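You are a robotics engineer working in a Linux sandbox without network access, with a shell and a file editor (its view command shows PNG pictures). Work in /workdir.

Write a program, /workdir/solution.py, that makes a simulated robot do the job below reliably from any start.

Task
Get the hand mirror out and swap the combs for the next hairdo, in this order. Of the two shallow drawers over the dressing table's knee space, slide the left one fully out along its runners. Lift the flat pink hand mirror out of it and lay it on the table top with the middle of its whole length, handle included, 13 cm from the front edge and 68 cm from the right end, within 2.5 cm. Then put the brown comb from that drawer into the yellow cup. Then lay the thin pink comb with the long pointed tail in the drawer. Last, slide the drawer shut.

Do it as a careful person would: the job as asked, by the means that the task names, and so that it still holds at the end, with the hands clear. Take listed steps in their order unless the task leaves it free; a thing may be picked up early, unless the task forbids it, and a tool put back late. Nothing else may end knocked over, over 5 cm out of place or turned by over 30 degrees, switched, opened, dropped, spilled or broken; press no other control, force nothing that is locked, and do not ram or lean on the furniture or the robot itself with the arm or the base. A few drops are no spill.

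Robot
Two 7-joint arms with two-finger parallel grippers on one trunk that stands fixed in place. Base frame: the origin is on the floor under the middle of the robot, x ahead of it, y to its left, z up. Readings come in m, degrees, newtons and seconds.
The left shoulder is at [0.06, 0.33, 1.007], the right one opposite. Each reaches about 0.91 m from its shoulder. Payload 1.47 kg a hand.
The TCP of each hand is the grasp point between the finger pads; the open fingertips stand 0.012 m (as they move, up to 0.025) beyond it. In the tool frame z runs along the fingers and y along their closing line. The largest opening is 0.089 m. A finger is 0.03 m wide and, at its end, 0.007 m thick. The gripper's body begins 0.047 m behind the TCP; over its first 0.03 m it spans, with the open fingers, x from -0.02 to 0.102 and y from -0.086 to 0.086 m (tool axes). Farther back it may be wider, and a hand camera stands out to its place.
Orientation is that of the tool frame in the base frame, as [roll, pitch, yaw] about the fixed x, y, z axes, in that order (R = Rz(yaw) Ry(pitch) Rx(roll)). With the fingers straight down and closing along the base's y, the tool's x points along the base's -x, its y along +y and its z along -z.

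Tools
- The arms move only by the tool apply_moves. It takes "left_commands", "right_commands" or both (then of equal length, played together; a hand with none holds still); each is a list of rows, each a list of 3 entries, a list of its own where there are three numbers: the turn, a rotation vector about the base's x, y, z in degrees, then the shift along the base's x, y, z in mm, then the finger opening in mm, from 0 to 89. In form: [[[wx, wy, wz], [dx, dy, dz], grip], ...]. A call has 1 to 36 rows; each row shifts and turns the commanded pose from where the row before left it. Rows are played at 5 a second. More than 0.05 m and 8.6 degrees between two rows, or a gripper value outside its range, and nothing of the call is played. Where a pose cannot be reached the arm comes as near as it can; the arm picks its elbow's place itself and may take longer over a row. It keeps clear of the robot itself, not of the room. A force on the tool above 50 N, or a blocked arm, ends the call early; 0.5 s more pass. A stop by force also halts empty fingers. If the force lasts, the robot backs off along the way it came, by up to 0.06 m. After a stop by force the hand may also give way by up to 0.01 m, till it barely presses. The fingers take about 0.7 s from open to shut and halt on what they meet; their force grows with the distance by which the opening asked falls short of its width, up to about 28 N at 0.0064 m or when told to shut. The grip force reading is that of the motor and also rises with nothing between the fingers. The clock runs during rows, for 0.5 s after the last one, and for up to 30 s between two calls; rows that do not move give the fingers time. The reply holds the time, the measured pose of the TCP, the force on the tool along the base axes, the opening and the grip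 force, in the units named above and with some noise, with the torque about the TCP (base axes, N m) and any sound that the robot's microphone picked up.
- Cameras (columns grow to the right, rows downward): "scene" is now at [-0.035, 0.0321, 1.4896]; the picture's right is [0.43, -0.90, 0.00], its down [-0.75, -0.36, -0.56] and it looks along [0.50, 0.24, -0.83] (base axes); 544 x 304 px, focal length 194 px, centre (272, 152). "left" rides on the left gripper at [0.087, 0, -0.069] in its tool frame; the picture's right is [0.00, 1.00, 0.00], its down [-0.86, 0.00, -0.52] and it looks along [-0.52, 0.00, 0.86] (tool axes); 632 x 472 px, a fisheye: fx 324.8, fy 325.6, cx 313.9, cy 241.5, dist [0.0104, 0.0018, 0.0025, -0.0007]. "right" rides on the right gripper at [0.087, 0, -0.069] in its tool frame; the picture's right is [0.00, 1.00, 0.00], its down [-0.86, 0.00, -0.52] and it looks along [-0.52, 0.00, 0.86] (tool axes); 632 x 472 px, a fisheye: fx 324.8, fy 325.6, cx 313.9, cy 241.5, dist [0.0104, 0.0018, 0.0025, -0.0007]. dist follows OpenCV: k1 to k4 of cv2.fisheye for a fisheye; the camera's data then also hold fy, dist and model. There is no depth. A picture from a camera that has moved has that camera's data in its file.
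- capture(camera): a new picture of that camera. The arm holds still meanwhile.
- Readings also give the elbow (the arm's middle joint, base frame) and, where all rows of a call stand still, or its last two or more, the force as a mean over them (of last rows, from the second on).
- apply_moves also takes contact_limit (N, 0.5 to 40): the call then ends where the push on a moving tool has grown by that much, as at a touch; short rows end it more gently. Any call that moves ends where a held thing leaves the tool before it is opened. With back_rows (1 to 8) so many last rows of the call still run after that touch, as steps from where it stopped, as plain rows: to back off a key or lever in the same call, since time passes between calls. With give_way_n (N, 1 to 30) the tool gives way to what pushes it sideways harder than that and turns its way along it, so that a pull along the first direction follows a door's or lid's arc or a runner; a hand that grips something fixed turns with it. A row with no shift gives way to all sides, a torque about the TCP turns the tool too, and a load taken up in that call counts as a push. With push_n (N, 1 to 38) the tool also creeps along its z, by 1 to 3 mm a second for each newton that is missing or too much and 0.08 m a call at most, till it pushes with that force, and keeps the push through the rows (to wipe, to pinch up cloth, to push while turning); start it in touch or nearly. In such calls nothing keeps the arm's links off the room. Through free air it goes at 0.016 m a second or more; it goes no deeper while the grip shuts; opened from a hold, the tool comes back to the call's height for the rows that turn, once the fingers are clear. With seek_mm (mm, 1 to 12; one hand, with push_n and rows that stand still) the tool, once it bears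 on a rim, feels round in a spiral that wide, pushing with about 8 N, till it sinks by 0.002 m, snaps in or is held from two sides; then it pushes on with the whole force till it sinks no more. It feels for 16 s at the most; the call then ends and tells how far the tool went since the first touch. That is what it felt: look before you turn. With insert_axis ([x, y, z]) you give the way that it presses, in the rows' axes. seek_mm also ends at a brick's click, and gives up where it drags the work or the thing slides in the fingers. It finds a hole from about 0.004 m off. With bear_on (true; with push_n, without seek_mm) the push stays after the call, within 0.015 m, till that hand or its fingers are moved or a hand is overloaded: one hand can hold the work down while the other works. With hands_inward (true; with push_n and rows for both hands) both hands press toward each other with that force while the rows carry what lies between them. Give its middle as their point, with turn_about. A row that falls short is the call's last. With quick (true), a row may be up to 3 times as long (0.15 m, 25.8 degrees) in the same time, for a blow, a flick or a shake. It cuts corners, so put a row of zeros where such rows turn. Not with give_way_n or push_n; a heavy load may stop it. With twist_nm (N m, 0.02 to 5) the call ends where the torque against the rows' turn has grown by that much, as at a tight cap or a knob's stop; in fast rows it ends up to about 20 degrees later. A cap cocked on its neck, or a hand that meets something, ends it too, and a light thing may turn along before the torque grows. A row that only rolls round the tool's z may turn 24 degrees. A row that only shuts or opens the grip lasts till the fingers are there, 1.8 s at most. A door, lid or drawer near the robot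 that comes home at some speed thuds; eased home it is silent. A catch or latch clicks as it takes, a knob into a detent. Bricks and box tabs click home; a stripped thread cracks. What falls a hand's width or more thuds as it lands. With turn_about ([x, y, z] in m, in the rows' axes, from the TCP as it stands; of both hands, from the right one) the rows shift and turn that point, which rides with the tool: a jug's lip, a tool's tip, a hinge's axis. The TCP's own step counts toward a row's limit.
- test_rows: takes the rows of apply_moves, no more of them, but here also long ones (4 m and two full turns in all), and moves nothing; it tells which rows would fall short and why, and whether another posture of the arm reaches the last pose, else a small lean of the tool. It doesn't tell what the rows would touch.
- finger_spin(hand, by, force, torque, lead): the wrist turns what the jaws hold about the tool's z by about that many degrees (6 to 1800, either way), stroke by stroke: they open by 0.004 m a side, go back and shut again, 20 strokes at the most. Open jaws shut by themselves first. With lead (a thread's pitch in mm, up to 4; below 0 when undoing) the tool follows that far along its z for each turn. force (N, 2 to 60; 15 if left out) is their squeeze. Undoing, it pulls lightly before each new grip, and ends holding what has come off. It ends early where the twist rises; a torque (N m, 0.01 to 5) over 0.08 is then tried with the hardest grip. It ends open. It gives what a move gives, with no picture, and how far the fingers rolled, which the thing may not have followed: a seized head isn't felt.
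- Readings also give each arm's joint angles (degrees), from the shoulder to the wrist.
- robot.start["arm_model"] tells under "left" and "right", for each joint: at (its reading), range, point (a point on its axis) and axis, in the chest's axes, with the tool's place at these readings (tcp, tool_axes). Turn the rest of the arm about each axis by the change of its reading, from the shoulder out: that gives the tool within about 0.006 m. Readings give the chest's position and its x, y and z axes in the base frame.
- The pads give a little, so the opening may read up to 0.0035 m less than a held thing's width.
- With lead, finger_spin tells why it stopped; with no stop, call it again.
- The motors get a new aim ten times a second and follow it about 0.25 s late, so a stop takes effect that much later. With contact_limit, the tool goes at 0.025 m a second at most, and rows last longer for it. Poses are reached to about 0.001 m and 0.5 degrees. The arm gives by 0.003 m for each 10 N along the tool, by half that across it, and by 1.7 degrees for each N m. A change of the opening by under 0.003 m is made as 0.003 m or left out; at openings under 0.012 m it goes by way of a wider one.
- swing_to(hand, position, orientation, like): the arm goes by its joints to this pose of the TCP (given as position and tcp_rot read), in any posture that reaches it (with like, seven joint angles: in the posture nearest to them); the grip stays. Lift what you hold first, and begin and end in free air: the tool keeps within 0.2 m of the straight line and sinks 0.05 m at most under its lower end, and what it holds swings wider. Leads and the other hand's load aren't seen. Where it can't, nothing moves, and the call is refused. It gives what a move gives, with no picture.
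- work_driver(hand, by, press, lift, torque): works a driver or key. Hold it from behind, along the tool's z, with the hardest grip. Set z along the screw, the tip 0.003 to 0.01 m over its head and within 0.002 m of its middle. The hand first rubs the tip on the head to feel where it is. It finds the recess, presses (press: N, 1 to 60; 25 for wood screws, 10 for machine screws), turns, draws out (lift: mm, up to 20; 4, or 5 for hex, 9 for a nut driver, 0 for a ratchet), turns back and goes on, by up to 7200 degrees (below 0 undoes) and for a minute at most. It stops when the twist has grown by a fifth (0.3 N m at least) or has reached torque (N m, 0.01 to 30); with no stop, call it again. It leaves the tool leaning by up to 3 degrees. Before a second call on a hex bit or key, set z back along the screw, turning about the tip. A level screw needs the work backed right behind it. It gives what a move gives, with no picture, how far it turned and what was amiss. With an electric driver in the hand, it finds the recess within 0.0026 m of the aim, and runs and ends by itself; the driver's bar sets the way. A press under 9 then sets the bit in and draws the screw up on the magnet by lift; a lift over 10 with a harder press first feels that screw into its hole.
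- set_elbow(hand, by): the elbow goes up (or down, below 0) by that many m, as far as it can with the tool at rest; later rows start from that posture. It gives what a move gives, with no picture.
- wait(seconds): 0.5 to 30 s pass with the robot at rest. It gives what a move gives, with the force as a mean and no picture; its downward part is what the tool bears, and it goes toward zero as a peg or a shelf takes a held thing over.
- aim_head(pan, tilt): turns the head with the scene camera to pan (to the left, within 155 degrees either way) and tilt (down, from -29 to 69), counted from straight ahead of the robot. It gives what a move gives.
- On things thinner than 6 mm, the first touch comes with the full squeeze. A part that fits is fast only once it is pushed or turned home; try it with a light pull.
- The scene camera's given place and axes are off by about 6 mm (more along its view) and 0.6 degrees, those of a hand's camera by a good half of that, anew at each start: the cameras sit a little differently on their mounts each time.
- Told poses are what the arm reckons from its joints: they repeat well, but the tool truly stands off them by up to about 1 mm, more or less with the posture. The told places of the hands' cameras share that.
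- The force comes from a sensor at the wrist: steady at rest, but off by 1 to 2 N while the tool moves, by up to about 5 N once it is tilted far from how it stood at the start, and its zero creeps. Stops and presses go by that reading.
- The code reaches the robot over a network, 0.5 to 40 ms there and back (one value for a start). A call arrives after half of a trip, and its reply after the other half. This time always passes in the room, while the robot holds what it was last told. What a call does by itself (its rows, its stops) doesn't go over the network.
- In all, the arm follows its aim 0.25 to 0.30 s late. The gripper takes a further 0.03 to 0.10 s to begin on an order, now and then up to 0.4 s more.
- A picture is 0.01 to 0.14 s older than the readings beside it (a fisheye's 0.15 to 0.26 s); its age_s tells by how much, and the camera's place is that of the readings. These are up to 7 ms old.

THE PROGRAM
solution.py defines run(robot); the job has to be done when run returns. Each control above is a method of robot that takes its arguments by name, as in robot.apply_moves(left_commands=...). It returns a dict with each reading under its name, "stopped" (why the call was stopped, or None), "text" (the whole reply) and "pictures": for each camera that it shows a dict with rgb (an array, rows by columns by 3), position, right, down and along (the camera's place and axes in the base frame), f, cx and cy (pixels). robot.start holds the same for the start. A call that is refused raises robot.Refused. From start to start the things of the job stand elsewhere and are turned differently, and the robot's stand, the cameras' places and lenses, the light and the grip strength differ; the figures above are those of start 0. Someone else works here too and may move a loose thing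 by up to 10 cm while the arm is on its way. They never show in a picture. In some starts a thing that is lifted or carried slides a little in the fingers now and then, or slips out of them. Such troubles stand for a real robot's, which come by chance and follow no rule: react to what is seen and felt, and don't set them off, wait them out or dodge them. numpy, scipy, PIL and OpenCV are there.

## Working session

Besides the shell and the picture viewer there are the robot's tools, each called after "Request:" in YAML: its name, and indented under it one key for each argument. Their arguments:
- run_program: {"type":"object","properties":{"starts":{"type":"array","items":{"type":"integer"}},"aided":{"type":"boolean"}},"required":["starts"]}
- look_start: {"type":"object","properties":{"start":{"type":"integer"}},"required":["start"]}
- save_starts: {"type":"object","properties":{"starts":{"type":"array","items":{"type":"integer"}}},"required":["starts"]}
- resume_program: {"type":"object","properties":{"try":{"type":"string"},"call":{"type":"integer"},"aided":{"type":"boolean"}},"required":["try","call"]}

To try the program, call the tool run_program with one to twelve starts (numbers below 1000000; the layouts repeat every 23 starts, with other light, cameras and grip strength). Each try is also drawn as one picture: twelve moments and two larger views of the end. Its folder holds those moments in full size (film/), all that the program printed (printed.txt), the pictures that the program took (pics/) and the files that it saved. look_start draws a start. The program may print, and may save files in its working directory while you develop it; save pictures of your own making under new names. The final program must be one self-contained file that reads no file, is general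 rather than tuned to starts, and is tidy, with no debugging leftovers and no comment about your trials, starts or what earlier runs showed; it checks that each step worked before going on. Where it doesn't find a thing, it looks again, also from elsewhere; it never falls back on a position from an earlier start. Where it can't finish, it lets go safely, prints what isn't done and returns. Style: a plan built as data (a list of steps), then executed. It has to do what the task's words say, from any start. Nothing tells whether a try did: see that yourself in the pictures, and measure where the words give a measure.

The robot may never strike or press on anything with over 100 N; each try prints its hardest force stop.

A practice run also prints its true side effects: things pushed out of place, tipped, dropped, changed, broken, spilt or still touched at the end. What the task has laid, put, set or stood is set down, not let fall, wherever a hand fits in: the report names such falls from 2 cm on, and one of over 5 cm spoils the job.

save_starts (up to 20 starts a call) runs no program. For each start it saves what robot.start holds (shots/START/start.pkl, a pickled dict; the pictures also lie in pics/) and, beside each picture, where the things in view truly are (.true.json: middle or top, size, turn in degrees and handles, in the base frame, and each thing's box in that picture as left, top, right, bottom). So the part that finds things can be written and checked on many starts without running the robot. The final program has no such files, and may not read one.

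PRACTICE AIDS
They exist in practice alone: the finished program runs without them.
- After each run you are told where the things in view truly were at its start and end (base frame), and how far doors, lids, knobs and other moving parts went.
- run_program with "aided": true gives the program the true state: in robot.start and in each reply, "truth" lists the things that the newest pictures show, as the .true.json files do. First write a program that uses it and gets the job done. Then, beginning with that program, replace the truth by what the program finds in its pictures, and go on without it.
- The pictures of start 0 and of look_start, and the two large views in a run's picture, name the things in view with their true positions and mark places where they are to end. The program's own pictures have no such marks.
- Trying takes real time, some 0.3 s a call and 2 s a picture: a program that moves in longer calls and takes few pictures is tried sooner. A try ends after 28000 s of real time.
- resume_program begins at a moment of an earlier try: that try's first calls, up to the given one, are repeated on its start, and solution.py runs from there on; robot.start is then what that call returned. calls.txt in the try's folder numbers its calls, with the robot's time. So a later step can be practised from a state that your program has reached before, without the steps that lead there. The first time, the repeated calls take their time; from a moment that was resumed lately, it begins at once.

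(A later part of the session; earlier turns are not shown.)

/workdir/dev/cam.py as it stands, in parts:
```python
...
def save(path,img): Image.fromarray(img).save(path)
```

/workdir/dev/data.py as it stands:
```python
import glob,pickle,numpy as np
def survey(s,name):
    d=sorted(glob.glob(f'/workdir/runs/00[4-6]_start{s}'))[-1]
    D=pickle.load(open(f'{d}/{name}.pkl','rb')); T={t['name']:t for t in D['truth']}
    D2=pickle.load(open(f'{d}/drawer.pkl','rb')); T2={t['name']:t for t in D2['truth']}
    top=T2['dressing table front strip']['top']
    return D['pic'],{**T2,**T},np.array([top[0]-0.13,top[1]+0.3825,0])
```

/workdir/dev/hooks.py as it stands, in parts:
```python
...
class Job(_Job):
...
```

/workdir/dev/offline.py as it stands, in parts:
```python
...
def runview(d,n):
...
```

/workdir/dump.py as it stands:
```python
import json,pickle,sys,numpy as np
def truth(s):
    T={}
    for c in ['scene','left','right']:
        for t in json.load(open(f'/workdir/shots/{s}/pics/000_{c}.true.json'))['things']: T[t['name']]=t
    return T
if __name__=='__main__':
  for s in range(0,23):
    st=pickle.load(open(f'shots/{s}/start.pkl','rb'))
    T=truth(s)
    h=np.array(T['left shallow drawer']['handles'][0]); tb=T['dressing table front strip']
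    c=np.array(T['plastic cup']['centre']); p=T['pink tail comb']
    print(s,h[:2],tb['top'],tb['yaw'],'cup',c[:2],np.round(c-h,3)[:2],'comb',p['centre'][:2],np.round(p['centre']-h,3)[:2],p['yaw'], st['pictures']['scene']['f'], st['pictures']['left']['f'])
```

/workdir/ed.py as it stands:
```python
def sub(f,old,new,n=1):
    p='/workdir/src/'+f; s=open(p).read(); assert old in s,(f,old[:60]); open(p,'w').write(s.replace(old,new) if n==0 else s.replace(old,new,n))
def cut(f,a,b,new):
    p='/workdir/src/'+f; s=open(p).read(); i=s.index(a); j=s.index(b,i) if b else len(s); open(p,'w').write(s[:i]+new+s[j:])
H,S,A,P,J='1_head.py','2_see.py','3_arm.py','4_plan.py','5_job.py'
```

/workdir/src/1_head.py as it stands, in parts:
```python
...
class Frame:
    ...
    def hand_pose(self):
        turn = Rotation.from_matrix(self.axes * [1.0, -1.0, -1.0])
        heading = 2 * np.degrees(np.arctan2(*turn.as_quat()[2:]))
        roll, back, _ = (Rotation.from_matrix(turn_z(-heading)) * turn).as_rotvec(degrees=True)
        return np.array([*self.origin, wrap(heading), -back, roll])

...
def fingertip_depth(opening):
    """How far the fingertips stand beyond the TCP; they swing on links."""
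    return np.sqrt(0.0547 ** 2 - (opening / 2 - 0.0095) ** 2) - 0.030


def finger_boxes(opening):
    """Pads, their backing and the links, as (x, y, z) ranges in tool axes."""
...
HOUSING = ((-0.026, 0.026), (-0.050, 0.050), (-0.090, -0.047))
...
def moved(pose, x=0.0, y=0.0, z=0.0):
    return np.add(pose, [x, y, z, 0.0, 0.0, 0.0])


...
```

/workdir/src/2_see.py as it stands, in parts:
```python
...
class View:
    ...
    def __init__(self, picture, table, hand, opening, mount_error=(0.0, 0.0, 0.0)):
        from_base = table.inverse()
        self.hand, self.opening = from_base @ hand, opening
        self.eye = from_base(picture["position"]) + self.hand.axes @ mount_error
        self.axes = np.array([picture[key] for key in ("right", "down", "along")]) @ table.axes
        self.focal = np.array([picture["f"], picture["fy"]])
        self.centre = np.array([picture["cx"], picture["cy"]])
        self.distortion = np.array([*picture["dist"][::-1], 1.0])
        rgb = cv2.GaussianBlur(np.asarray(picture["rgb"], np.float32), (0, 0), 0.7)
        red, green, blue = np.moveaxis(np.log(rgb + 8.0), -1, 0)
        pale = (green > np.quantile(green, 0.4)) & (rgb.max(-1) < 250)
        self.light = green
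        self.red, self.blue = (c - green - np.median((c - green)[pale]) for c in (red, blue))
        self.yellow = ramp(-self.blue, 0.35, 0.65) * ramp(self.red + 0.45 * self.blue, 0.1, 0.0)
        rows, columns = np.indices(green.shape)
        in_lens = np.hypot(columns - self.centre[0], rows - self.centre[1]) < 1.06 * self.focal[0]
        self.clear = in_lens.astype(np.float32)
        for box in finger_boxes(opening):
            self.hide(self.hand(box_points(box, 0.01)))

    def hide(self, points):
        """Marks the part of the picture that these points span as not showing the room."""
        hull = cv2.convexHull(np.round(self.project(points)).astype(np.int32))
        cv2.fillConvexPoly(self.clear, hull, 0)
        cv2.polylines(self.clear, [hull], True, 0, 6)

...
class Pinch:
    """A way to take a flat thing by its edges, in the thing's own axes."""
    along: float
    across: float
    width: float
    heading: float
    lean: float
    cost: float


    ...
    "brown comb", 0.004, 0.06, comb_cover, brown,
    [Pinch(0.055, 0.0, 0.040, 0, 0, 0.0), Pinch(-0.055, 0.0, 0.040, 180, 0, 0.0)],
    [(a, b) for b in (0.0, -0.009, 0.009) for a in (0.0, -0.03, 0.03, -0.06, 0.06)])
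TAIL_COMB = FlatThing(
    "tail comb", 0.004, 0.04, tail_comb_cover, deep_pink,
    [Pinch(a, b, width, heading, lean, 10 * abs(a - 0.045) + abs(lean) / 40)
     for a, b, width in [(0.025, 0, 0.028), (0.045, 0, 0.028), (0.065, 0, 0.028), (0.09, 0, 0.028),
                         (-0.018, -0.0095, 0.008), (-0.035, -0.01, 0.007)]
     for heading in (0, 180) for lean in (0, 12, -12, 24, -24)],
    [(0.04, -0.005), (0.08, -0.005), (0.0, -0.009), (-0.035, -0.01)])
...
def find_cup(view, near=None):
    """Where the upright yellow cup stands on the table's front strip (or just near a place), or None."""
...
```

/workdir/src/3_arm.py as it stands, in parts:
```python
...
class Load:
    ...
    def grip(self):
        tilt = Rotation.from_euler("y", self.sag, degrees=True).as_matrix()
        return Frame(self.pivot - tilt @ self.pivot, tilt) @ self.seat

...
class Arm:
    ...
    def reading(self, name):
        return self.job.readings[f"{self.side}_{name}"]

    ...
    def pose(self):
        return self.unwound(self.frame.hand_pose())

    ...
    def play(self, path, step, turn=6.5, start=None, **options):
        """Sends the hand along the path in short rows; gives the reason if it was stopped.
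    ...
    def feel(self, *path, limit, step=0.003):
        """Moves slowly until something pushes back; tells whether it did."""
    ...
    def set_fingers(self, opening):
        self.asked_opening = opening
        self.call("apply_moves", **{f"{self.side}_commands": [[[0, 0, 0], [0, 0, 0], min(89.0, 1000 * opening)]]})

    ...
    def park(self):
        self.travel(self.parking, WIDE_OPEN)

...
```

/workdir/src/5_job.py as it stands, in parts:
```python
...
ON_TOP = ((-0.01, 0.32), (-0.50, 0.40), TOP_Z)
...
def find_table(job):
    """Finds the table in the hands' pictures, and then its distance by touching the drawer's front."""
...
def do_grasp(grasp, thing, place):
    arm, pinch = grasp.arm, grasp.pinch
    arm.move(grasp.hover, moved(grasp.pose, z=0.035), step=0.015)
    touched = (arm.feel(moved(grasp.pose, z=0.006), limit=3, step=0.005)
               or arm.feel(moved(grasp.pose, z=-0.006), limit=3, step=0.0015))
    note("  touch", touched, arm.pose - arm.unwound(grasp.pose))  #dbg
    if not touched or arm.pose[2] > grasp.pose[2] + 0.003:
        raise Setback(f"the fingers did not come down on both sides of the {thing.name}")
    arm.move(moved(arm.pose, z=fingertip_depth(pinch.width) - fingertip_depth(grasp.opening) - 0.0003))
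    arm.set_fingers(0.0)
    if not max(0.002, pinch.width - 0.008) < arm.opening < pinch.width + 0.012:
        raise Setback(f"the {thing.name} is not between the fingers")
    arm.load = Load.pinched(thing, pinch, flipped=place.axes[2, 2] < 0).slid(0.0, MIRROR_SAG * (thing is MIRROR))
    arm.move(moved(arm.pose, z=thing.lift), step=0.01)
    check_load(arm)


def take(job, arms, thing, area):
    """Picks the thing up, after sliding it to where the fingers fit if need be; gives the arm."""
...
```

Request:
resume_program:
  try: "020_start1"
  call: 136
  aided: true

```text
start 1: the program ran to its end; ended at 234 s after 7 calls; force stops 0; side effects: none; picture: runs/021_start1/film.png
truly, at the start (base frame, m): left shallow drawer middle [0.764, 0.082, 0.665], slid to 0.0 (shut 0.0, open 0.32); dressing table front strip top [0.73, -0.3, 0.76], turned -90.0 degrees; plastic cup middle [0.749, 0.18, 0.81], turned 10.0 degrees; pink tail comb middle [0.65, 0.062, 0.762], turned -112.0 degrees; tablet power button middle [0.51, 0.423, 0.951], slid to -0.0 (shut 0.0, open 0.001); grey tablet middle [0.455, 0.425, 0.856], turned -40.0 degrees; tray release button middle [0.397, 0.322, 0.74], slid to -0.0 (shut 0.0, open 0.006); grey tablet stand middle [0.452, 0.421, 0.813], turned -40.0 degrees
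truly, at the end (base frame, m): left shallow drawer middle [0.444, 0.082, 0.665], slid to 0.3199 (shut 0.0, open 0.32); hand mirror middle [0.731, -0.2, 0.766], turned -59.0 degrees; dressing table front strip top [0.73, -0.3, 0.76], turned -90.0 degrees; comb middle [0.763, 0.19, 0.846], turned -144.0 degrees; plastic cup middle [0.748, 0.179, 0.81], turned 10.0 degrees; pink tail comb middle [0.428, 0.079, 0.652], turned -88.0 degrees; left shallow drawer tray top [0.502, 0.082, 0.65], turned -90.0 degrees; nail brush middle [0.657, 0.082, 0.667], turned -90.0 degrees; tray release button middle [0.397, 0.322, 0.74], slid to -0.0 (shut 0.0, open 0.006); grey tablet stand middle [0.452, 0.421, 0.813], turned -40.0 degrees; purple wide-tooth comb middle [0.886, -0.309, 0.762], turned -87.0 degrees; grey tablet middle [0.455, 0.425, 0.856], turned -40.0 degrees; right shallow drawer middle [0.764, -0.243, 0.665], slid to 0.0 (shut 0.0, open 0.32); lock of hair middle [0.991, -0.216, 0.956]; high chair tray middle [0.399, 0.478, 0.741], slid to 0.0 (shut 0.0, open 0.07)
truly, parts that move: left shallow drawer slides from 0 (shut) to 320 (open) mm: 0 at the start, 0 to 320 on the way, 319.9 at the end; tablet power button slides from 0 (shut) to 1 (open) mm: -0 at the start, -0 to -0 on the way, -0 at the end; tray release button slides from 0 (shut) to 6 (open) mm: -0 at the start, -0 to -0 on the way, -0 at the end; high chair tray slides from 0 (shut) to 70 (open) mm: 0 at the start, 0 to 0 on the way, 0 at the end; right little drawer slides from 0 (shut) to 52 (open) mm: 0 at the start, 0 to 0 on the way, 0 at the end; middle little drawer slides from 0 (shut) to 52 (open) mm: 0 at the start, 0 to 0 on the way, 0 at the end; right shallow drawer slides from 0 (shut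) to 320 (open) mm: 0 at the start, 0 to 0 on the way, 0 at the end; spray trigger turns from 0 (shut) to 18 (open) degrees: -0 at the start, -0 to -0 on the way, -0 at the end
s [0.4189 0.0342 0.7042] [-0.4, 0.0, 0.2] [0.02, -0.05, -0.01] 0.0282 21.0 None
[{'name': 'pink tail comb', 'centre': [0.419, 0.079, 0.681], 'size': [0.22, 0.028, 0.004], 'yaw': -89.0, 'tilt': 0, 'foot_top_z': [0.678, 0.683]}]
d [0.4187 0.034  0.6803] [-0.3, 0.2, 0.1] [-0.02, -0.03, 0.0] 0.0282 21.1 None
0 [0.4186 0.0341 0.6794] [-0.1, 0.0, 0.1] [0.01, -0.01, -0.01] 0.0282 21.0 None
1 [0.4186 0.0341 0.6794] [-0.3, -0.1, 0.2] [0.02, -0.03, 0.0] 0.0282 20.8 None
2 [0.4188 0.0339 0.6785] [-0.2, -0.1, 0.0] [0.02, -0.01, 0.0] 0.0282 20.8 None
3 [0.4188 0.0339 0.6785] [-0.3, -0.2, 0.2] [0.03, -0.03, 0.01] 0.0 16.9 stopped in row 3 (left hand): the held thing left the tool; the commanded pose is now the measured one
[{'name': 'pink tail comb', 'centre': [0.428, 0.079, 0.652], 'size': [0.22, 0.028, 0.004], 'yaw': -88.0, 'tilt': 0, 'foot_top_z': [0.65, 0.654]}]
```

```bash
cd /workdir && cat > solution.py <<'EOF'
import numpy as np
from PIL import Image
def run(robot):
    def show(r,tag):
        print(tag, r["time"], np.round(r["left_position"],4), r["left_contact_force"], r["left_opening"], r["left_grasp_force"], r["stopped"])
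    def cap(n):
        c=robot.capture(camera="left"); Image.fromarray(c["pictures"]["left"]["rgb"]).save(f"c{n}.png")
        print([ (t["centre"],t["tilt"],t["foot_top_z"]) for t in c["truth"] if "tail" in t["name"]])
    for i in range(3):
        r=robot.apply_moves(left_commands=([[[0,0,0],[0,0,20],0]]*6+[[[0,0,0],[0,0,-20],0]]*6)*3); show(r,"shake"); 
    cap(0)
    r=robot.wait(seconds=30); show(r,"wait"); cap(1)
    r=robot.apply_moves(left_commands=[[[1,0,0],[0,0,0],0]]*2); show(r,"tilt"); cap(2)
    r=robot.apply_moves(left_commands=[[[0,0,0],[0,0,-4],0]]*5); show(r,"d")
    for i in range(11):
        r=robot.apply_moves(left_commands=[[[0,0,0],[0,0,-1],0],[[0,0,0],[0,0,0],0],[[0,0,0],[0,0,0],0]]); show(r,i)
        if r["left_opening"]<0.01: break
    cap(3)
EOF
```

```text
(no output)
```

Request:
resume_program:
  try: "020_start1"
  call: 136
  aided: true

```text
start 1: the program ran to its end; ended at 284 s after 11 calls; force stops 0; side effects: tail comb was dropped, not set down; pink tail comb was let fall 9 cm into its place; picture: runs/022_start1/film.png
truly, at the start (base frame, m): left shallow drawer middle [0.764, 0.082, 0.665], slid to 0.0 (shut 0.0, open 0.32); dressing table front strip top [0.73, -0.3, 0.76], turned -90.0 degrees; plastic cup middle [0.749, 0.18, 0.81], turned 10.0 degrees; pink tail comb middle [0.65, 0.062, 0.762], turned -112.0 degrees; tablet power button middle [0.51, 0.423, 0.951], slid to -0.0 (shut 0.0, open 0.001); grey tablet middle [0.455, 0.425, 0.856], turned -40.0 degrees; tray release button middle [0.397, 0.322, 0.74], slid to -0.0 (shut 0.0, open 0.006); grey tablet stand middle [0.452, 0.421, 0.813], turned -40.0 degrees
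truly, at the end (base frame, m): left shallow drawer middle [0.444, 0.082, 0.665], slid to 0.3199 (shut 0.0, open 0.32); hand mirror middle [0.731, -0.2, 0.766], turned -59.0 degrees; dressing table front strip top [0.73, -0.3, 0.76], turned -90.0 degrees; comb middle [0.763, 0.19, 0.846], turned -144.0 degrees; plastic cup middle [0.748, 0.179, 0.81], turned 10.0 degrees; pink tail comb middle [0.384, 0.071, 0.652], turned -76.0 degrees; left shallow drawer tray top [0.502, 0.082, 0.65], turned -90.0 degrees; nail brush middle [0.657, 0.082, 0.667], turned -90.0 degrees; tray release button middle [0.397, 0.322, 0.74], slid to -0.0 (shut 0.0, open 0.006); grey tablet stand middle [0.452, 0.421, 0.813], turned -40.0 degrees; grey tablet middle [0.455, 0.425, 0.856], turned -40.0 degrees; purple wide-tooth comb middle [0.886, -0.309, 0.762], turned -87.0 degrees; right shallow drawer middle [0.764, -0.243, 0.665], slid to 0.0 (shut 0.0, open 0.32); high chair tray middle [0.399, 0.478, 0.741], slid to 0.0 (shut 0.0, open 0.07); lock of hair middle [0.991, -0.216, 0.956]
truly, parts that move: left shallow drawer slides from 0 (shut) to 320 (open) mm: 0 at the start, 0 to 319.9 on the way, 319.9 at the end; tablet power button slides from 0 (shut) to 1 (open) mm: -0 at the start, -0 to -0 on the way, -0 at the end; tray release button slides from 0 (shut) to 6 (open) mm: -0 at the start, -0 to -0 on the way, -0 at the end; right shallow drawer slides from 0 (shut) to 320 (open) mm: 0 at the start, 0 to 0 on the way, 0 at the end; high chair tray slides from 0 (shut) to 70 (open) mm: 0 at the start, 0 to 0 on the way, 0 at the end
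shake 234.0 [0.4184 0.0344 0.799 ] [-0.3, 0.1, -0.2] 0.0 17.1 stopped in row 29 (left hand): the held thing left the tool; the commanded pose is now the measured one
shake 241.7 [0.4188 0.0341 0.7988] [0.1, -0.2, 0.7] 0.0 17.1 None
shake 249.5 [0.4188 0.0348 0.7988] [-0.1, -0.1, 0.2] 0.0 16.9 None
[([0.384, 0.071, 0.652], 0, [0.65, 0.654])]
wait 280.2 [0.4186 0.0346 0.7989] [-0.4, 0.1, 0.3] 0.0 17.2 None
[([0.384, 0.071, 0.652], 0, [0.65, 0.654])]
tilt 281.4 [0.4187 0.0341 0.7992] [-0.1, 0.1, 0.4] 0.0 17.0 None
[([0.384, 0.071, 0.652], 0, [0.65, 0.654])]
d 283.1 [0.4184 0.0346 0.7793] [-0.4, 0.1, 0.4] 0.0 17.0 None
0 284.3 [0.4184 0.0344 0.7783] [-0.2, 0.1, 0.5] 0.0 17.4 None
[([0.384, 0.071, 0.652], 0, [0.65, 0.654])]
```

```bash
cd /workdir; cat > solution.py <<'EOF'
import numpy as np
from PIL import Image
def run(robot):
    def cap(n):
        c=robot.capture(camera="left"); Image.fromarray(c["pictures"]["left"]["rgb"]).save(f"c{n}.png")
        return [ (t["centre"],t["tilt"],t["foot_top_z"]) for t in c["truth"] if "tail" in t["name"]]
    print(cap(0))
    for i in range(1,22):
        r=robot.wait(seconds=1.5); print(r["time"], r["left_position"][2], r["left_opening"], r["left_grasp_force"], cap(i))
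        if r["left_opening"]<0.01: break
EOF
```

```text
(no output)
```

Request:
resume_program:
  try: "020_start1"
  call: 130
  aided: true

```text
start 1: the program ran to its end; ended at 236 s after 15 calls; force stops 0; side effects: none; picture: runs/023_start1/film.png
truly, at the start (base frame, m): left shallow drawer middle [0.764, 0.082, 0.665], slid to 0.0 (shut 0.0, open 0.32); dressing table front strip top [0.73, -0.3, 0.76], turned -90.0 degrees; plastic cup middle [0.749, 0.18, 0.81], turned 10.0 degrees; pink tail comb middle [0.65, 0.062, 0.762], turned -112.0 degrees; tablet power button middle [0.51, 0.423, 0.951], slid to -0.0 (shut 0.0, open 0.001); grey tablet middle [0.455, 0.425, 0.856], turned -40.0 degrees; tray release button middle [0.397, 0.322, 0.74], slid to -0.0 (shut 0.0, open 0.006); grey tablet stand middle [0.452, 0.421, 0.813], turned -40.0 degrees
truly, at the end (base frame, m): left shallow drawer middle [0.444, 0.082, 0.665], slid to 0.3199 (shut 0.0, open 0.32); hand mirror middle [0.731, -0.2, 0.766], turned -59.0 degrees; dressing table front strip top [0.73, -0.3, 0.76], turned -90.0 degrees; comb middle [0.763, 0.19, 0.846], turned -144.0 degrees; plastic cup middle [0.748, 0.179, 0.81], turned 10.0 degrees; pink tail comb middle [0.654, 0.061, 0.762], turned -107.0 degrees; left shallow drawer tray top [0.502, 0.082, 0.65], turned -90.0 degrees; nail brush middle [0.657, 0.082, 0.667], turned -90.0 degrees; pink hair bobble middle [0.875, 0.0, 0.764], turned -80.0 degrees; pink elastic middle [0.891, 0.003, 0.763]; yellow hair bobble middle [0.88, -0.065, 0.764], turned -105.0 degrees; yellow elastic middle [0.896, -0.069, 0.763]; purple hair bobble middle [0.875, -0.13, 0.764], turned -70.0 degrees;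 hairbrush middle [0.901, 0.145, 0.78], turned -82.0 degrees; purple elastic middle [0.89, -0.125, 0.763]; right shallow drawer middle [0.764, -0.243, 0.665], slid to 0.0 (shut 0.0, open 0.32)
truly, parts that move: left shallow drawer slides from 0 (shut) to 320 (open) mm: 0 at the start, 0 to 320 on the way, 319.9 at the end; tablet power button slides from 0 (shut) to 1 (open) mm: -0 at the start, -0 to -0 on the way, -0 at the end; tray release button slides from 0 (shut) to 6 (open) mm: -0 at the start, -0 to -0 on the way, -0 at the end; high chair tray slides from 0 (shut) to 70 (open) mm: 0 at the start, 0 to 0 on the way, 0 at the end; right little drawer slides from 0 (shut) to 52 (open) mm: 0 at the start, 0 to 0 on the way, 0 at the end; middle little drawer slides from 0 (shut) to 52 (open) mm: 0 at the start, 0 to 0 on the way, 0 at the end; right shallow drawer slides from 0 (shut) to 320 (open) mm: 0 at the start, 0 to 0 on the way, 0 at the end; spray trigger turns from 0 (shut) to 18 (open) degrees: -0 at the start, -0 to -0 on the way, -0 at the end
[([0.65, 0.063, 0.8], 0, [0.798, 0.802])]
222.7 0.8231 0.0282 21.1 [([0.65, 0.063, 0.8], 0, [0.798, 0.802])]
224.9 0.8231 0.0282 21.0 [([0.65, 0.063, 0.8], 0, [0.798, 0.802])]
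227.2 0.8231 0.0282 20.6 [([0.65, 0.063, 0.8], 0, [0.798, 0.802])]
229.4 0.8231 0.0282 20.8 [([0.65, 0.063, 0.8], 0, [0.798, 0.802])]
231.7 0.8231 0.0282 20.8 [([0.65, 0.063, 0.8], 0, [0.798, 0.802])]
233.9 0.8231 0.0282 21.2 [([0.65, 0.063, 0.8], 0, [0.798, 0.802])]
236.1 0.8232 0.0 17.1 [([0.654, 0.061, 0.762], 0, [0.76, 0.764])]
```

```bash
cd /workdir && python3 - <<'EOF'
from PIL import Image
import numpy as np
d='runs/023_start1/'
ims=[Image.open(d+f'c{i}.png') for i in (0,3,5,6)]
W=Image.new('RGB',(1200,1000))
for i,m in enumerate(ims):
    a=np.asarray(m.crop((239,245,389,370)).resize((600,500),Image.BICUBIC)).astype(float)
    W.paste(Image.fromarray((255*(a/255)**0.55).astype('uint8')),(600*(i%2),500*(i//2)))
W.save('pics/a.png')
EOF
```

```text
(no output)
```

View /workdir/pics/a.png

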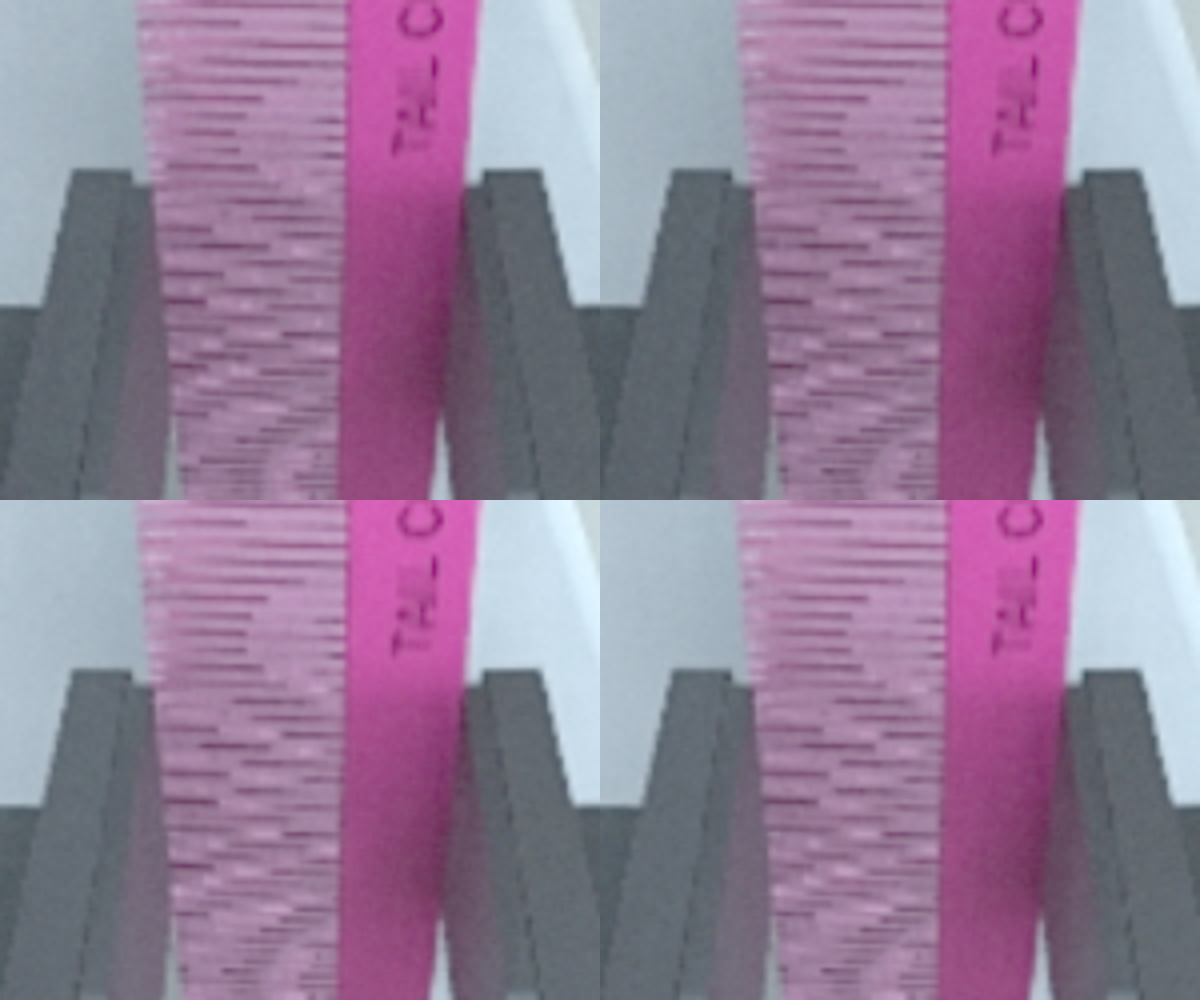

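```bash
cd /workdir && cat > dev/creep.py <<'EOF'
import sys,glob,numpy as np,cv2
from PIL import Image
from scipy.optimize import least_squares
from scipy.spatial.transform import Rotation as R
np.set_printoptions(suppress=True,precision=2,linewidth=200)
AX=np.array([[0,1,0],[-0.856,0,-0.517],[-0.517,0,0.856]]); EYE=np.array([0.087,0,-0.069])
def proj(P):
    l=(P-EYE)@AX.T; r=np.hypot(l[:,0],l[:,1]); a=np.arctan2(r,l[:,2]); return l[:,:2]*(a/r)[:,None]*325+[314,241.5]
def load(f):
    a=np.log(np.asarray(Image.open(f)).astype(np.float32)+8); return cv2.GaussianBlur(a[...,0]-a[...,1],(0,0),1.3)
from scipy.ndimage import map_coordinates as mc
def at(im,px): return mc(im,[px[:,1],px[:,0]],order=1)
d=sys.argv[1]; n=len(glob.glob(d+'/c*.png'))
g=np.stack(np.meshgrid(np.arange(-0.15,0.1,0.0005),np.arange(-0.022,0.022,0.0004),[0.021],indexing='ij'),-1).reshape(-1,3)
i0=load(d+'/c0.png'); m=cv2.dilate((i0>0.15).astype(np.uint8),np.ones((7,7),np.uint8)).astype(float)
g=g[(at(m,proj(g))>0.5)&((np.abs(g[:,0])>0.019)|(np.abs(g[:,1])<0.009))]; v0=at(i0,proj(g)); c=np.array([0,0,0.021])
for k in range(1,n-1):
    ik=load(d+f'/c{k}.png')
    f=lambda p: at(ik,proj(R.from_rotvec(p[3:6],degrees=True).apply(g-c)+c+p[:3]/1000))*(1+p[6])+p[7]-v0
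    r=least_squares(f,np.zeros(8),diff_step=None,jac='3-point',loss='soft_l1',f_scale=0.05); print(k,r.x[:6],np.std(r.fun).round(3))
EOF
python3 dev/creep.py runs/023_start1; for s in 020_start1 020_start3 019_start22 020_start6 020_start8 020_start5 020_start7; do echo $s; ./L $s "STEP put" 150 | grep -E '^[0-9]+ [lr] t' | sed -E 's/^([0-9]+) ([lr]) t([0-9.]+) .* F \[([^]]*)\] o ([0-9.]+) ([0-9.]+).*/\1 \2 \3 \5 \6 \4/' | awk '{h=($5>12&&$4>0.003); if(h&&!p){t0=$3;s=$0} if(!h&&p) print "   grip",s,"held",$3-t0,"then o",$4; p=h; t=$3} END{if(p)print "   grip",s,"still held",t-t0}'; done
```

```text
1 [ 0.    0.    0.01 -0.01 -0.02 -0.  ] 0.012
2 [ 0.02 -0.   -0.   -0.07  0.02 -0.01] 0.012
3 [ 0.02 -0.01  0.   -0.01  0.01 -0.01] 0.013
4 [ 0.04 -0.01 -0.03  0.07  0.05 -0.01] 0.013
5 [ 0.06 -0.01 -0.07  0.09  0.09 -0.01] 0.014
6 [ 0.06 -0.02 -0.06  0.11  0.09 -0.01] 0.014
020_start1
   grip 92 r 166.9 0.04 21.1 -0.3, -0.5, 2.9 held 21.9 then o 0.056
   grip 129 l 218.1 0.0282 20.9 0.4, 0.2, 3.2 held 13.2 then o 0.0
   grip 174 l 285.4 0.0282 20.7 -0.2, -0.3, 0.8 held 9 then o 0.0
   grip 219 l 348.5 0.0282 20.9 -0.7, 0.1, 2.5 held 8.8 then o 0.0442
   grip 241 r 382.6 0.0096 20.8 1.8, -1.3, 0.6 held 6.7 then o 0.0205
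   grip 249 r 396.8 0.0096 21.3 -0.4, 1.3, 0.4 held 8.6 then o 0.0205
020_start3
   grip 92 r 168.3 0.0399 27.9 0.2, 0.3, 2.7 held 42.7 then o 0.0
   grip 150 r 241.8 0.0399 27.9 -0.1, 0.6, 2.4 held 1.8 then o 0.0
   grip 173 r 275.4 0.0399 28.3 -0.2, 0.5, 2.9 held 41.2 then o 0.0561
   grip 232 r 345.4 0.0399 27.1 -0.7, -0.7, 3.2 held 34.4 then o 0.0
019_start22
   grip 85 r 158.6 0.04 27.5 0.2, -0.1, 1.8 held 21.6 then o 0.056
   grip 122 l 209.7 0.0279 27.7 0.7, 0.0, 1.9 held 16.2 then o 0.0
   grip 145 r 250.4 0.0096 27.8 2.4, 0.1, 0.1 held 7 then o 0.0212
   grip 153 r 264.8 0.0096 27.5 -0.8, 1.4, -1.5 held 9.2 then o 0.0212
020_start6
   grip 92 r 168.2 0.04 27.4 0.3, 0.0, 0.1 held 22.5 then o 0.056
   grip 152 l 253.2 0.028 27.4 0.3, -0.1, 1.4 held 15.9 then o 0.0437
   grip 175 r 291.9 0.0095 28.2 0.2, 0.0, 0.0 held 6.9 then o 0.0213
   grip 183 r 306.3 0.0095 27.4 1.0, 0.5, 0.5 held 10 then o 0.0213
020_start8
   grip 81 r 140.5 0.04 27.8 -0.4, -0.1, 3.6 held 22.3 then o 0.056
   grip 142 l 221.5 0.028 28.0 -0.3, -0.2, 3.4 held 14.5 then o 0.0435
   grip 165 r 259.8 0.01 27.9 0.2, 0.0, 0.1 held 6.2 then o 0.0213
   grip 173 r 275.1 0.0095 27.9 -0.8, -1.4, -0.3 held 9.3 then o 0.0213
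020_start5
   grip 82 r 152.7 0.04 28.1 0.0, -0.6, 2.1 held 22.3 then o 0.056
   grip 119 l 205.1 0.0084 27.8 -0.3, -0.4, 2.4 still held 14.9
020_start7
   grip 84 r 156.4 0.04 27.6 0.3, 0.1, 1.5 held 22 then o 0.056
   grip 121 l 208.7 0.0096 27.8 0.4, -0.2, -0.1 still held 14.2
```

```bash
cd /workdir && python3 - <<'EOF'
from ed import *
sub(J,"fingertip_depth(grasp.opening) - 0.0003))","fingertip_depth(grasp.opening) - 0.0012))")
EOF
cat > dev/exp_hold.py <<'EOF'

def _run(robot):
    job = Job(robot); find_table(job); job.right.park()
    T = TAIL_COMB; T.lift = 0.015
    kinds = {"teeth": (0.045, 0, 0.028, 0, None), "root": (-0.018, -0.0095, 0.008, 0, None), "teeth-lean6": (0.045, 0, 0.028, 6, None), "teeth-soft": (0.045, 0, 0.028, 0, 0.0265)}
    for rep in range(3):
        for name, (a, b, w, lean, soft) in kinds.items():
            T.pinches = [Pinch(a, b, w, h, lean, 0) for h in (0, 180)]
            try:
                arm = take(job, [job.left], T, ON_TOP)
                t0 = job.readings["time"]
                if soft: arm.set_fingers(soft)
                o, f = arm.opening, arm.reading("grasp_force"); p = arm.pose
                for i in range(12):
                    st = arm.play([p + [0, 0, 0.01, 8, 0, 0], p + [0, 0, 0.005, -8, 0, 0], p], 0.002, 1.5)
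                    if arm.opening < 0.002: break
                print(name, "o", o, "f", f, "LOST" if arm.opening < 0.002 else "held", round(job.readings["time"] - t0))
                if arm.opening > 0.002:
                    arm.feel(moved(p, z=-0.025), limit=4, step=0.0015)
            except Setback as e:
                print(name, "setback", str(e)[:70], round(job.left.pose[2], 4))
            arm = job.left; arm.load = None; arm.set_fingers(arm.opening + 0.016); arm.play([moved(arm.pose, z=0.05)], 0.015)
EOF
cat src/*.py dev/hooks.py dev/exp_hold.py > solution.py
```

```text
(no output)
```

Request:
run_program:
  starts: [6,1]
  aided: true

```text
start 6: the program ran to its end; ended at 798 s after 358 calls; force stops 1, the hardest at 50 N; side effects: none; picture: runs/024_start6/film.png
truly, at the start (base frame, m): left shallow drawer middle [0.764, 0.082, 0.665], slid to 0.0 (shut 0.0, open 0.32); dressing table front strip top [0.73, -0.3, 0.76], turned -90.0 degrees; plastic cup middle [0.696, -0.031, 0.81], turned 174.0 degrees; pink tail comb middle [0.717, 0.222, 0.762], turned -117.0 degrees; tablet power button middle [0.509, 0.423, 0.951], slid to -0.0 (shut 0.0, open 0.001); grey tablet middle [0.455, 0.425, 0.856], turned -39.0 degrees; tray release button middle [0.397, 0.322, 0.74], slid to -0.0 (shut 0.0, open 0.006); grey tablet stand middle [0.452, 0.421, 0.813], turned -39.0 degrees
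truly, at the end (base frame, m): left shallow drawer middle [0.764, 0.082, 0.665], slid to 0.0 (shut 0.0, open 0.32); dressing table front strip top [0.73, -0.3, 0.76], turned -90.0 degrees; plastic cup middle [0.696, -0.031, 0.81], turned 174.0 degrees; pink tail comb middle [0.746, 0.107, 0.762], turned -118.0 degrees; pink hair bobble middle [0.875, 0.0, 0.764], turned -80.0 degrees; hairbrush middle [0.901, 0.145, 0.78], turned -82.0 degrees; pink elastic middle [0.891, 0.003, 0.763]; yellow hair bobble middle [0.88, -0.065, 0.764], turned -105.0 degrees; yellow elastic middle [0.896, -0.069, 0.763]; purple hair bobble middle [0.875, -0.13, 0.764], turned -70.0 degrees; purple elastic middle [0.89, -0.124, 0.763]; pink claw clip middle [0.987, 0.006, 0.783], turned -70.0 degrees; pink claw clip jaw middle [0.995, -0.012, 0.783], turned to -0.0 degrees (shut 0.0, open 58.0); spray trigger middle [1.047, 0.111, 0.901], turned to -0.0 degrees (shut 0.0, open 18.0); clip box lid middle [1.039, 0.2, 0.804], turned to -0.0 degrees (shut 0.0, open 105.0); pale blue spray bottle middle [1.06, 0.075, 0.831], turned -70.0 degrees
truly, parts that move: left shallow drawer slides from 0 (shut) to 320 (open) mm: 0 at the start, 0 to 0 on the way, 0 at the end; tablet power button slides from 0 (shut) to 1 (open) mm: -0 at the start, -0 to -0 on the way, -0 at the end; tray release button slides from 0 (shut) to 6 (open) mm: -0 at the start, -0 to -0 on the way, -0 at the end; high chair tray slides from 0 (shut) to 70 (open) mm: 0 at the start, 0 to 0 on the way, 0 at the end; right little drawer slides from 0 (shut) to 52 (open) mm: 0 at the start, 0 to 0 on the way, 0 at the end; middle little drawer slides from 0 (shut) to 52 (open) mm: 0 at the start, 0 to 0 on the way, 0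 at the end; right shallow drawer slides from 0 (shut) to 320 (open) mm: 0 at the start, 0 to 0 on the way, 0 at the end; clip box lid turns from 0 (shut) to 105 (open) degrees: -0 at the start, -0 to -0 on the way, -0 at the end
teeth o 0.028 f 27.4 LOST 4
root o 0.0036 f 25.0 held 62
teeth-lean6 o 0.028 f 28.4 held 62
teeth-soft setback the tail comb is not between the fingers 0.7876
teeth setback the tail comb is not between the fingers 0.7875
root o 0.0101 f 27.6 held 62
teeth-lean6 o 0.028 f 28.1 held 62
teeth-soft setback the tail comb is not between the fingers 0.7844
teeth setback the tail comb is not between the fingers 0.7842
root o 0.0104 f 28.1 held 62
teeth-lean6 o 0.028 f 28.0 held 62
teeth-soft setback the tail comb is not between the fingers 0.7843

start 1: the program ran to its end; ended at 756 s after 348 calls; force stops 1, the hardest at 50 N; side effects: none; picture: runs/024_start1/film.png
truly, at the start (base frame, m): left shallow drawer middle [0.764, 0.082, 0.665], slid to 0.0 (shut 0.0, open 0.32); dressing table front strip top [0.73, -0.3, 0.76], turned -90.0 degrees; plastic cup middle [0.749, 0.18, 0.81], turned 10.0 degrees; pink tail comb middle [0.65, 0.062, 0.762], turned -112.0 degrees; tablet power button middle [0.51, 0.423, 0.951], slid to -0.0 (shut 0.0, open 0.001); grey tablet middle [0.455, 0.425, 0.856], turned -40.0 degrees; tray release button middle [0.397, 0.322, 0.74], slid to -0.0 (shut 0.0, open 0.006); grey tablet stand middle [0.452, 0.421, 0.813], turned -40.0 degrees
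truly, at the end (base frame, m): left shallow drawer middle [0.764, 0.082, 0.665], slid to 0.0 (shut 0.0, open 0.32); dressing table front strip top [0.73, -0.3, 0.76], turned -90.0 degrees; plastic cup middle [0.749, 0.18, 0.81], turned 10.0 degrees; pink tail comb middle [0.697, 0.034, 0.762], turned -103.0 degrees; pink hair bobble middle [0.875, 0.0, 0.764], turned -80.0 degrees; yellow hair bobble middle [0.88, -0.065, 0.764], turned -105.0 degrees; pink elastic middle [0.891, 0.003, 0.763]; yellow elastic middle [0.896, -0.069, 0.763]; purple hair bobble middle [0.875, -0.13, 0.764], turned -70.0 degrees; purple elastic middle [0.89, -0.125, 0.763]; hairbrush middle [0.901, 0.145, 0.78], turned -82.0 degrees; right shallow drawer middle [0.764, -0.243, 0.665], slid to 0.0 (shut 0.0, open 0.32); pink claw clip middle [0.987, 0.006, 0.783], turned -70.0 degrees; pink claw clip jaw middle [0.995, -0.012, 0.783], turned to -0.0 degrees (shut 0.0, open 58.0); lock of hair middle [0.997, -0.163, 0.921]; lock of hair middle [0.993, -0.173, 0.938]
truly, parts that move: left shallow drawer slides from 0 (shut) to 320 (open) mm: 0 at the start, 0 to 0 on the way, 0 at the end; tablet power button slides from 0 (shut) to 1 (open) mm: -0 at the start, -0 to -0 on the way, -0 at the end; tray release button slides from 0 (shut) to 6 (open) mm: -0 at the start, -0 to -0 on the way, -0 at the end; high chair tray slides from 0 (shut) to 70 (open) mm: 0 at the start, 0 to 0 on the way, 0 at the end; right little drawer slides from 0 (shut) to 52 (open) mm: 0 at the start, 0 to 0 on the way, 0 at the end; middle little drawer slides from 0 (shut) to 52 (open) mm: 0 at the start, 0 to 0 on the way, 0 at the end; right shallow drawer slides from 0 (shut) to 320 (open) mm: 0 at the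 start, 0 to 0 on the way, 0 at the end; pink claw clip jaw turns from 0 (shut) to 58 (open) degrees: -0 at the start, -0 to -0 on the way, -0 at the end
teeth setback the tail comb is not between the fingers 0.7872
root o 0.0102 f 20.6 held 62
teeth-lean6 o 0.0282 f 20.8 held 62
teeth-soft setback the tail comb is not between the fingers 0.7858
teeth o 0.0282 f 20.9 LOST 2
root o 0.0102 f 20.9 held 62
teeth-lean6 o 0.0282 f 21.2 held 62
teeth-soft setback the tail comb is not between the fingers 0.7866
teeth setback the tail comb is not between the fingers 0.7874
root o 0.0102 f 20.7 held 62
teeth-lean6 o 0.0282 f 20.7 held 64
teeth-soft setback the tail comb is not between the fingers 0.7872
```

```bash
cd /workdir && python3 - <<'EOF'
from ed import *
# pinches
sub(S,'''    [Pinch(0.055, 0.0, 0.040, 0, 0, 0.0), Pinch(-0.055, 0.0, 0.040, 180, 0, 0.0)],''',
'''    [Pinch(a, 0.0, 0.040, heading, lean, cost)
     for a, heading in ((0.05, 0), (-0.05, 180)) for lean, cost in ((-8, 0.0), (8, 0.3))],''')
sub(S,'''(-0.018, -0.0095, 0.008), (-0.035, -0.01, 0.007)]
     for heading in (0, 180) for lean in (0, 12, -12, 24, -24)],''','''(-0.018, -0.0095, 0.010), (-0.035, -0.01, 0.008)]
     for heading in (0, 180) for lean in (8, -8, 16, -16, 24, -24)],''')
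sub(S,'''    """A way to take a flat thing by its edges, in the thing's own axes."""''','''    """A way to take a flat thing by its edges, in the thing's own axes.

    A thin thing needs some lean: the pads hold it better by a corner than along their rim.
    """''')
# housing mask
sub(S,'''        for box in finger_boxes(opening):
''','''        housing = [(HOUSING[0], (y, y + 0.01), (-0.05, -0.043)) for y in np.arange(*HOUSING[1], 0.01)]
        for box in finger_boxes(opening) + housing:
''')
EOF
grep -n "resting_pose" src/*.py; cat dev/offline.py; cat dev/t2.py
```

```text
src/1_head.py:164:def resting_pose(point, heading, lean, opening):
src/3_arm.py:65:        to_tool = Frame.of_hand(resting_pose(point * [1, 1, 0], pinch.heading, pinch.lean, pinch.width)).inverse()
src/4_plan.py:93:        grasp = Grasp(arm, resting_pose(point, place.yaw + pinch.heading, pinch.lean, opening), opening, pinch)
src/4_plan.py:111:        slide = Slide(arm, resting_pose(top, heading, lean, PRESS_OPENING), shift)
import sys,glob,time,pickle; sys.path[:0]=['/workdir/dev','/workdir']
for f in sorted(glob.glob('/workdir/src/*.py')): exec(compile(open(f).read(),f,'exec'))
def note(*a):
    if VERBOSE: print(*a)
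VERBOSE=False
from data import survey
from dump import truth
from cam import save, loadpic
np.set_printoptions(suppress=True,linewidth=200,precision=3)
BASE=Frame.level(0,0,0,0)
def hand_of(rep,h): return Frame(np.array(rep[h+'_position']),Rotation.from_euler('xyz',rep[h+'_tcp_rot'],degrees=True).as_matrix())
def camframe(p): return Frame(np.array(p['position']),np.array([p['right'],p['down'],p['along']]).T)
def start(s): return pickle.load(open(f'/workdir/shots/{s}/start.pkl','rb'))
def sview(s,name):
    p,T,e=survey(s,name); h='left' if name=='table' else 'right'; st=start(s)
    hand=camframe(p)@(camframe(st['pictures'][h]).inverse()@hand_of(st,h))
    return View(p,Frame.level(e[0],e[1],0,0),hand,0.03 if name=='handle' else 0.089),T,e
import re,os
_ME={}
def runview(d,n):
    d=sorted(glob.glob(f'/workdir/runs/*{d}'))[-1] if not os.path.isdir(d) else d
    D=pickle.load(open(f'{d}/v{n:03d}.pkl','rb')); r=D['readings']; p=D['pic']
    h=min(('left','right'),key=lambda h:np.linalg.norm(np.subtract(r[h+'_position'],p['position'])))
    if 'mount' in D: m=D['mount']
    else:
        s=int(d.split('start')[-1]); st=start(s)
        if (s,h) not in _ME: _ME[s,h]=mount_error(View(st['pictures'][h],BASE,hand_of(st,h),st[h+'_opening']))
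        m=_ME[s,h]
    table=Frame(*D['table']); v=View(p,table,hand_of(r,h),r[h+'_opening'],m); v.rgb=p['rgb']; v.side=h
    v.truth={k:(table.inverse()(t['centre']),t.get('yaw'),t.get('tilt')) for k,t in D['truth'].items() if 'centre' in t}
    L=D['load']; v.load=L and Load({t.name:t for t in (MIRROR,COMB,TAIL_COMB)}[L[0]],Frame(L[1],L[2]),L[3],L[4])
    return v
exec(open('/workdir/dev/offline.py').read())
class R: pass
for s in range(23):
    r=R(); r.start=start(s); job=Job(r)
    p,T,e=survey(s,'drawer'); p,T1,e=survey(s,'table'); T={**T1,**T}
    job.table=Frame.level(e[0],e[1],0,0); job.room.drawer_out=.32; job.room.cup=(np.array(T['plastic cup']['centre'])-e)[:2]
    out=[]
    t0=time.time()
    for thing,n in ((MIRROR,'hand mirror'),(COMB,'comb'),(TAIL_COMB,'pink tail comb')):
        v,_,_=sview(s,'table' if thing is TAIL_COMB else 'drawer')
        c=np.array(T[n]['centre'])-e
        place=find_lying(v,thing,(c[0]-.02,c[0]+.02),(c[1]-.02,c[1]+.02),TOP_Z if thing is TAIL_COMB else TRAY_Z); place=Frame(c,place.axes)
        arms=[job.right] if thing is MIRROR else [job.left,job.right] if thing is TAIL_COMB else [a for a in (job.right,job.left) if plan_dip(a,Load.pinched(COMB,COMB.pinches[0]),job.room.cup) is not None]
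        job.room.cup_is_filled=thing is TAIL_COMB
        g=cheapest(possible_grasps(arms,thing,place,.011)); txt=''
        if not g:
            sl=plan_slide(job,arms,thing,place)
            if sl: txt=f'slide {sl.arm.side[0]} {sl.pose[3:5]} {sl.shift[:2]} '; g=cheapest(possible_grasps(arms,thing,place.shifted(sl.shift),.011))
        out.append(txt+(f'{g.arm.side[0]} a{g.pinch.along} h{g.pinch.heading} l{g.pinch.lean}' if g else 'NONE'))
    print(s,' | '.join(out),'%.1fs'%(time.time()-t0), [round(r.start[h+'_position'][2],2) for h in ('left','right')])
```

```bash
cd /workdir && cat > dev/t5.py <<'EOF'
exec(open('/workdir/dev/offline.py').read())
from PIL import Image
ims=[]
for d in sorted(glob.glob('/workdir/runs/0[12][90]_start*')):
    for f in sorted(glob.glob(d+'/v*.pkl')):
        D=pickle.load(open(f,'rb'))
        if not D.get('load') or D['load'][0]!='brown comb' or 'mount' not in D: continue
        v=runview(d,int(f[-7:-4])); p=v.hand.hand_pose()
        if p[4]<50 or p[2]<1.0 or 'plastic cup' not in v.truth: continue
        v.hide(v.hand(v.load.grip(COMB.outline))); t=v.truth['plastic cup'][0][:2]
        c=find_cup(v,near=t+[0.005,-0.005]); print(d[-11:],f[-8:],None if c is None else (c-t)*1000)
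        im=v.rgb.copy(); im[v.clear<0.5]//=2; im[...,0][v.clear<0.5]+=60; ims.append(im[272:,160:470]); break
Image.fromarray(np.vstack([np.hstack(ims[:4]),np.hstack(ims[4:8])])).save('pics/a.png')
EOF
python3 dev/t5.py
```

```text
019_start22 v093.pkl [1.5 1.5]
/020_start1 v100.pkl [-0.5  1.5]
/020_start3 v100.pkl None
/020_start4 v090.pkl [-1. -0.]
/020_start5 v090.pkl [-0.5  1. ]
/020_start6 v100.pkl None
/020_start7 v092.pkl [-2.  -1.5]
/020_start8 v089.pkl [0.5 1. ]
```

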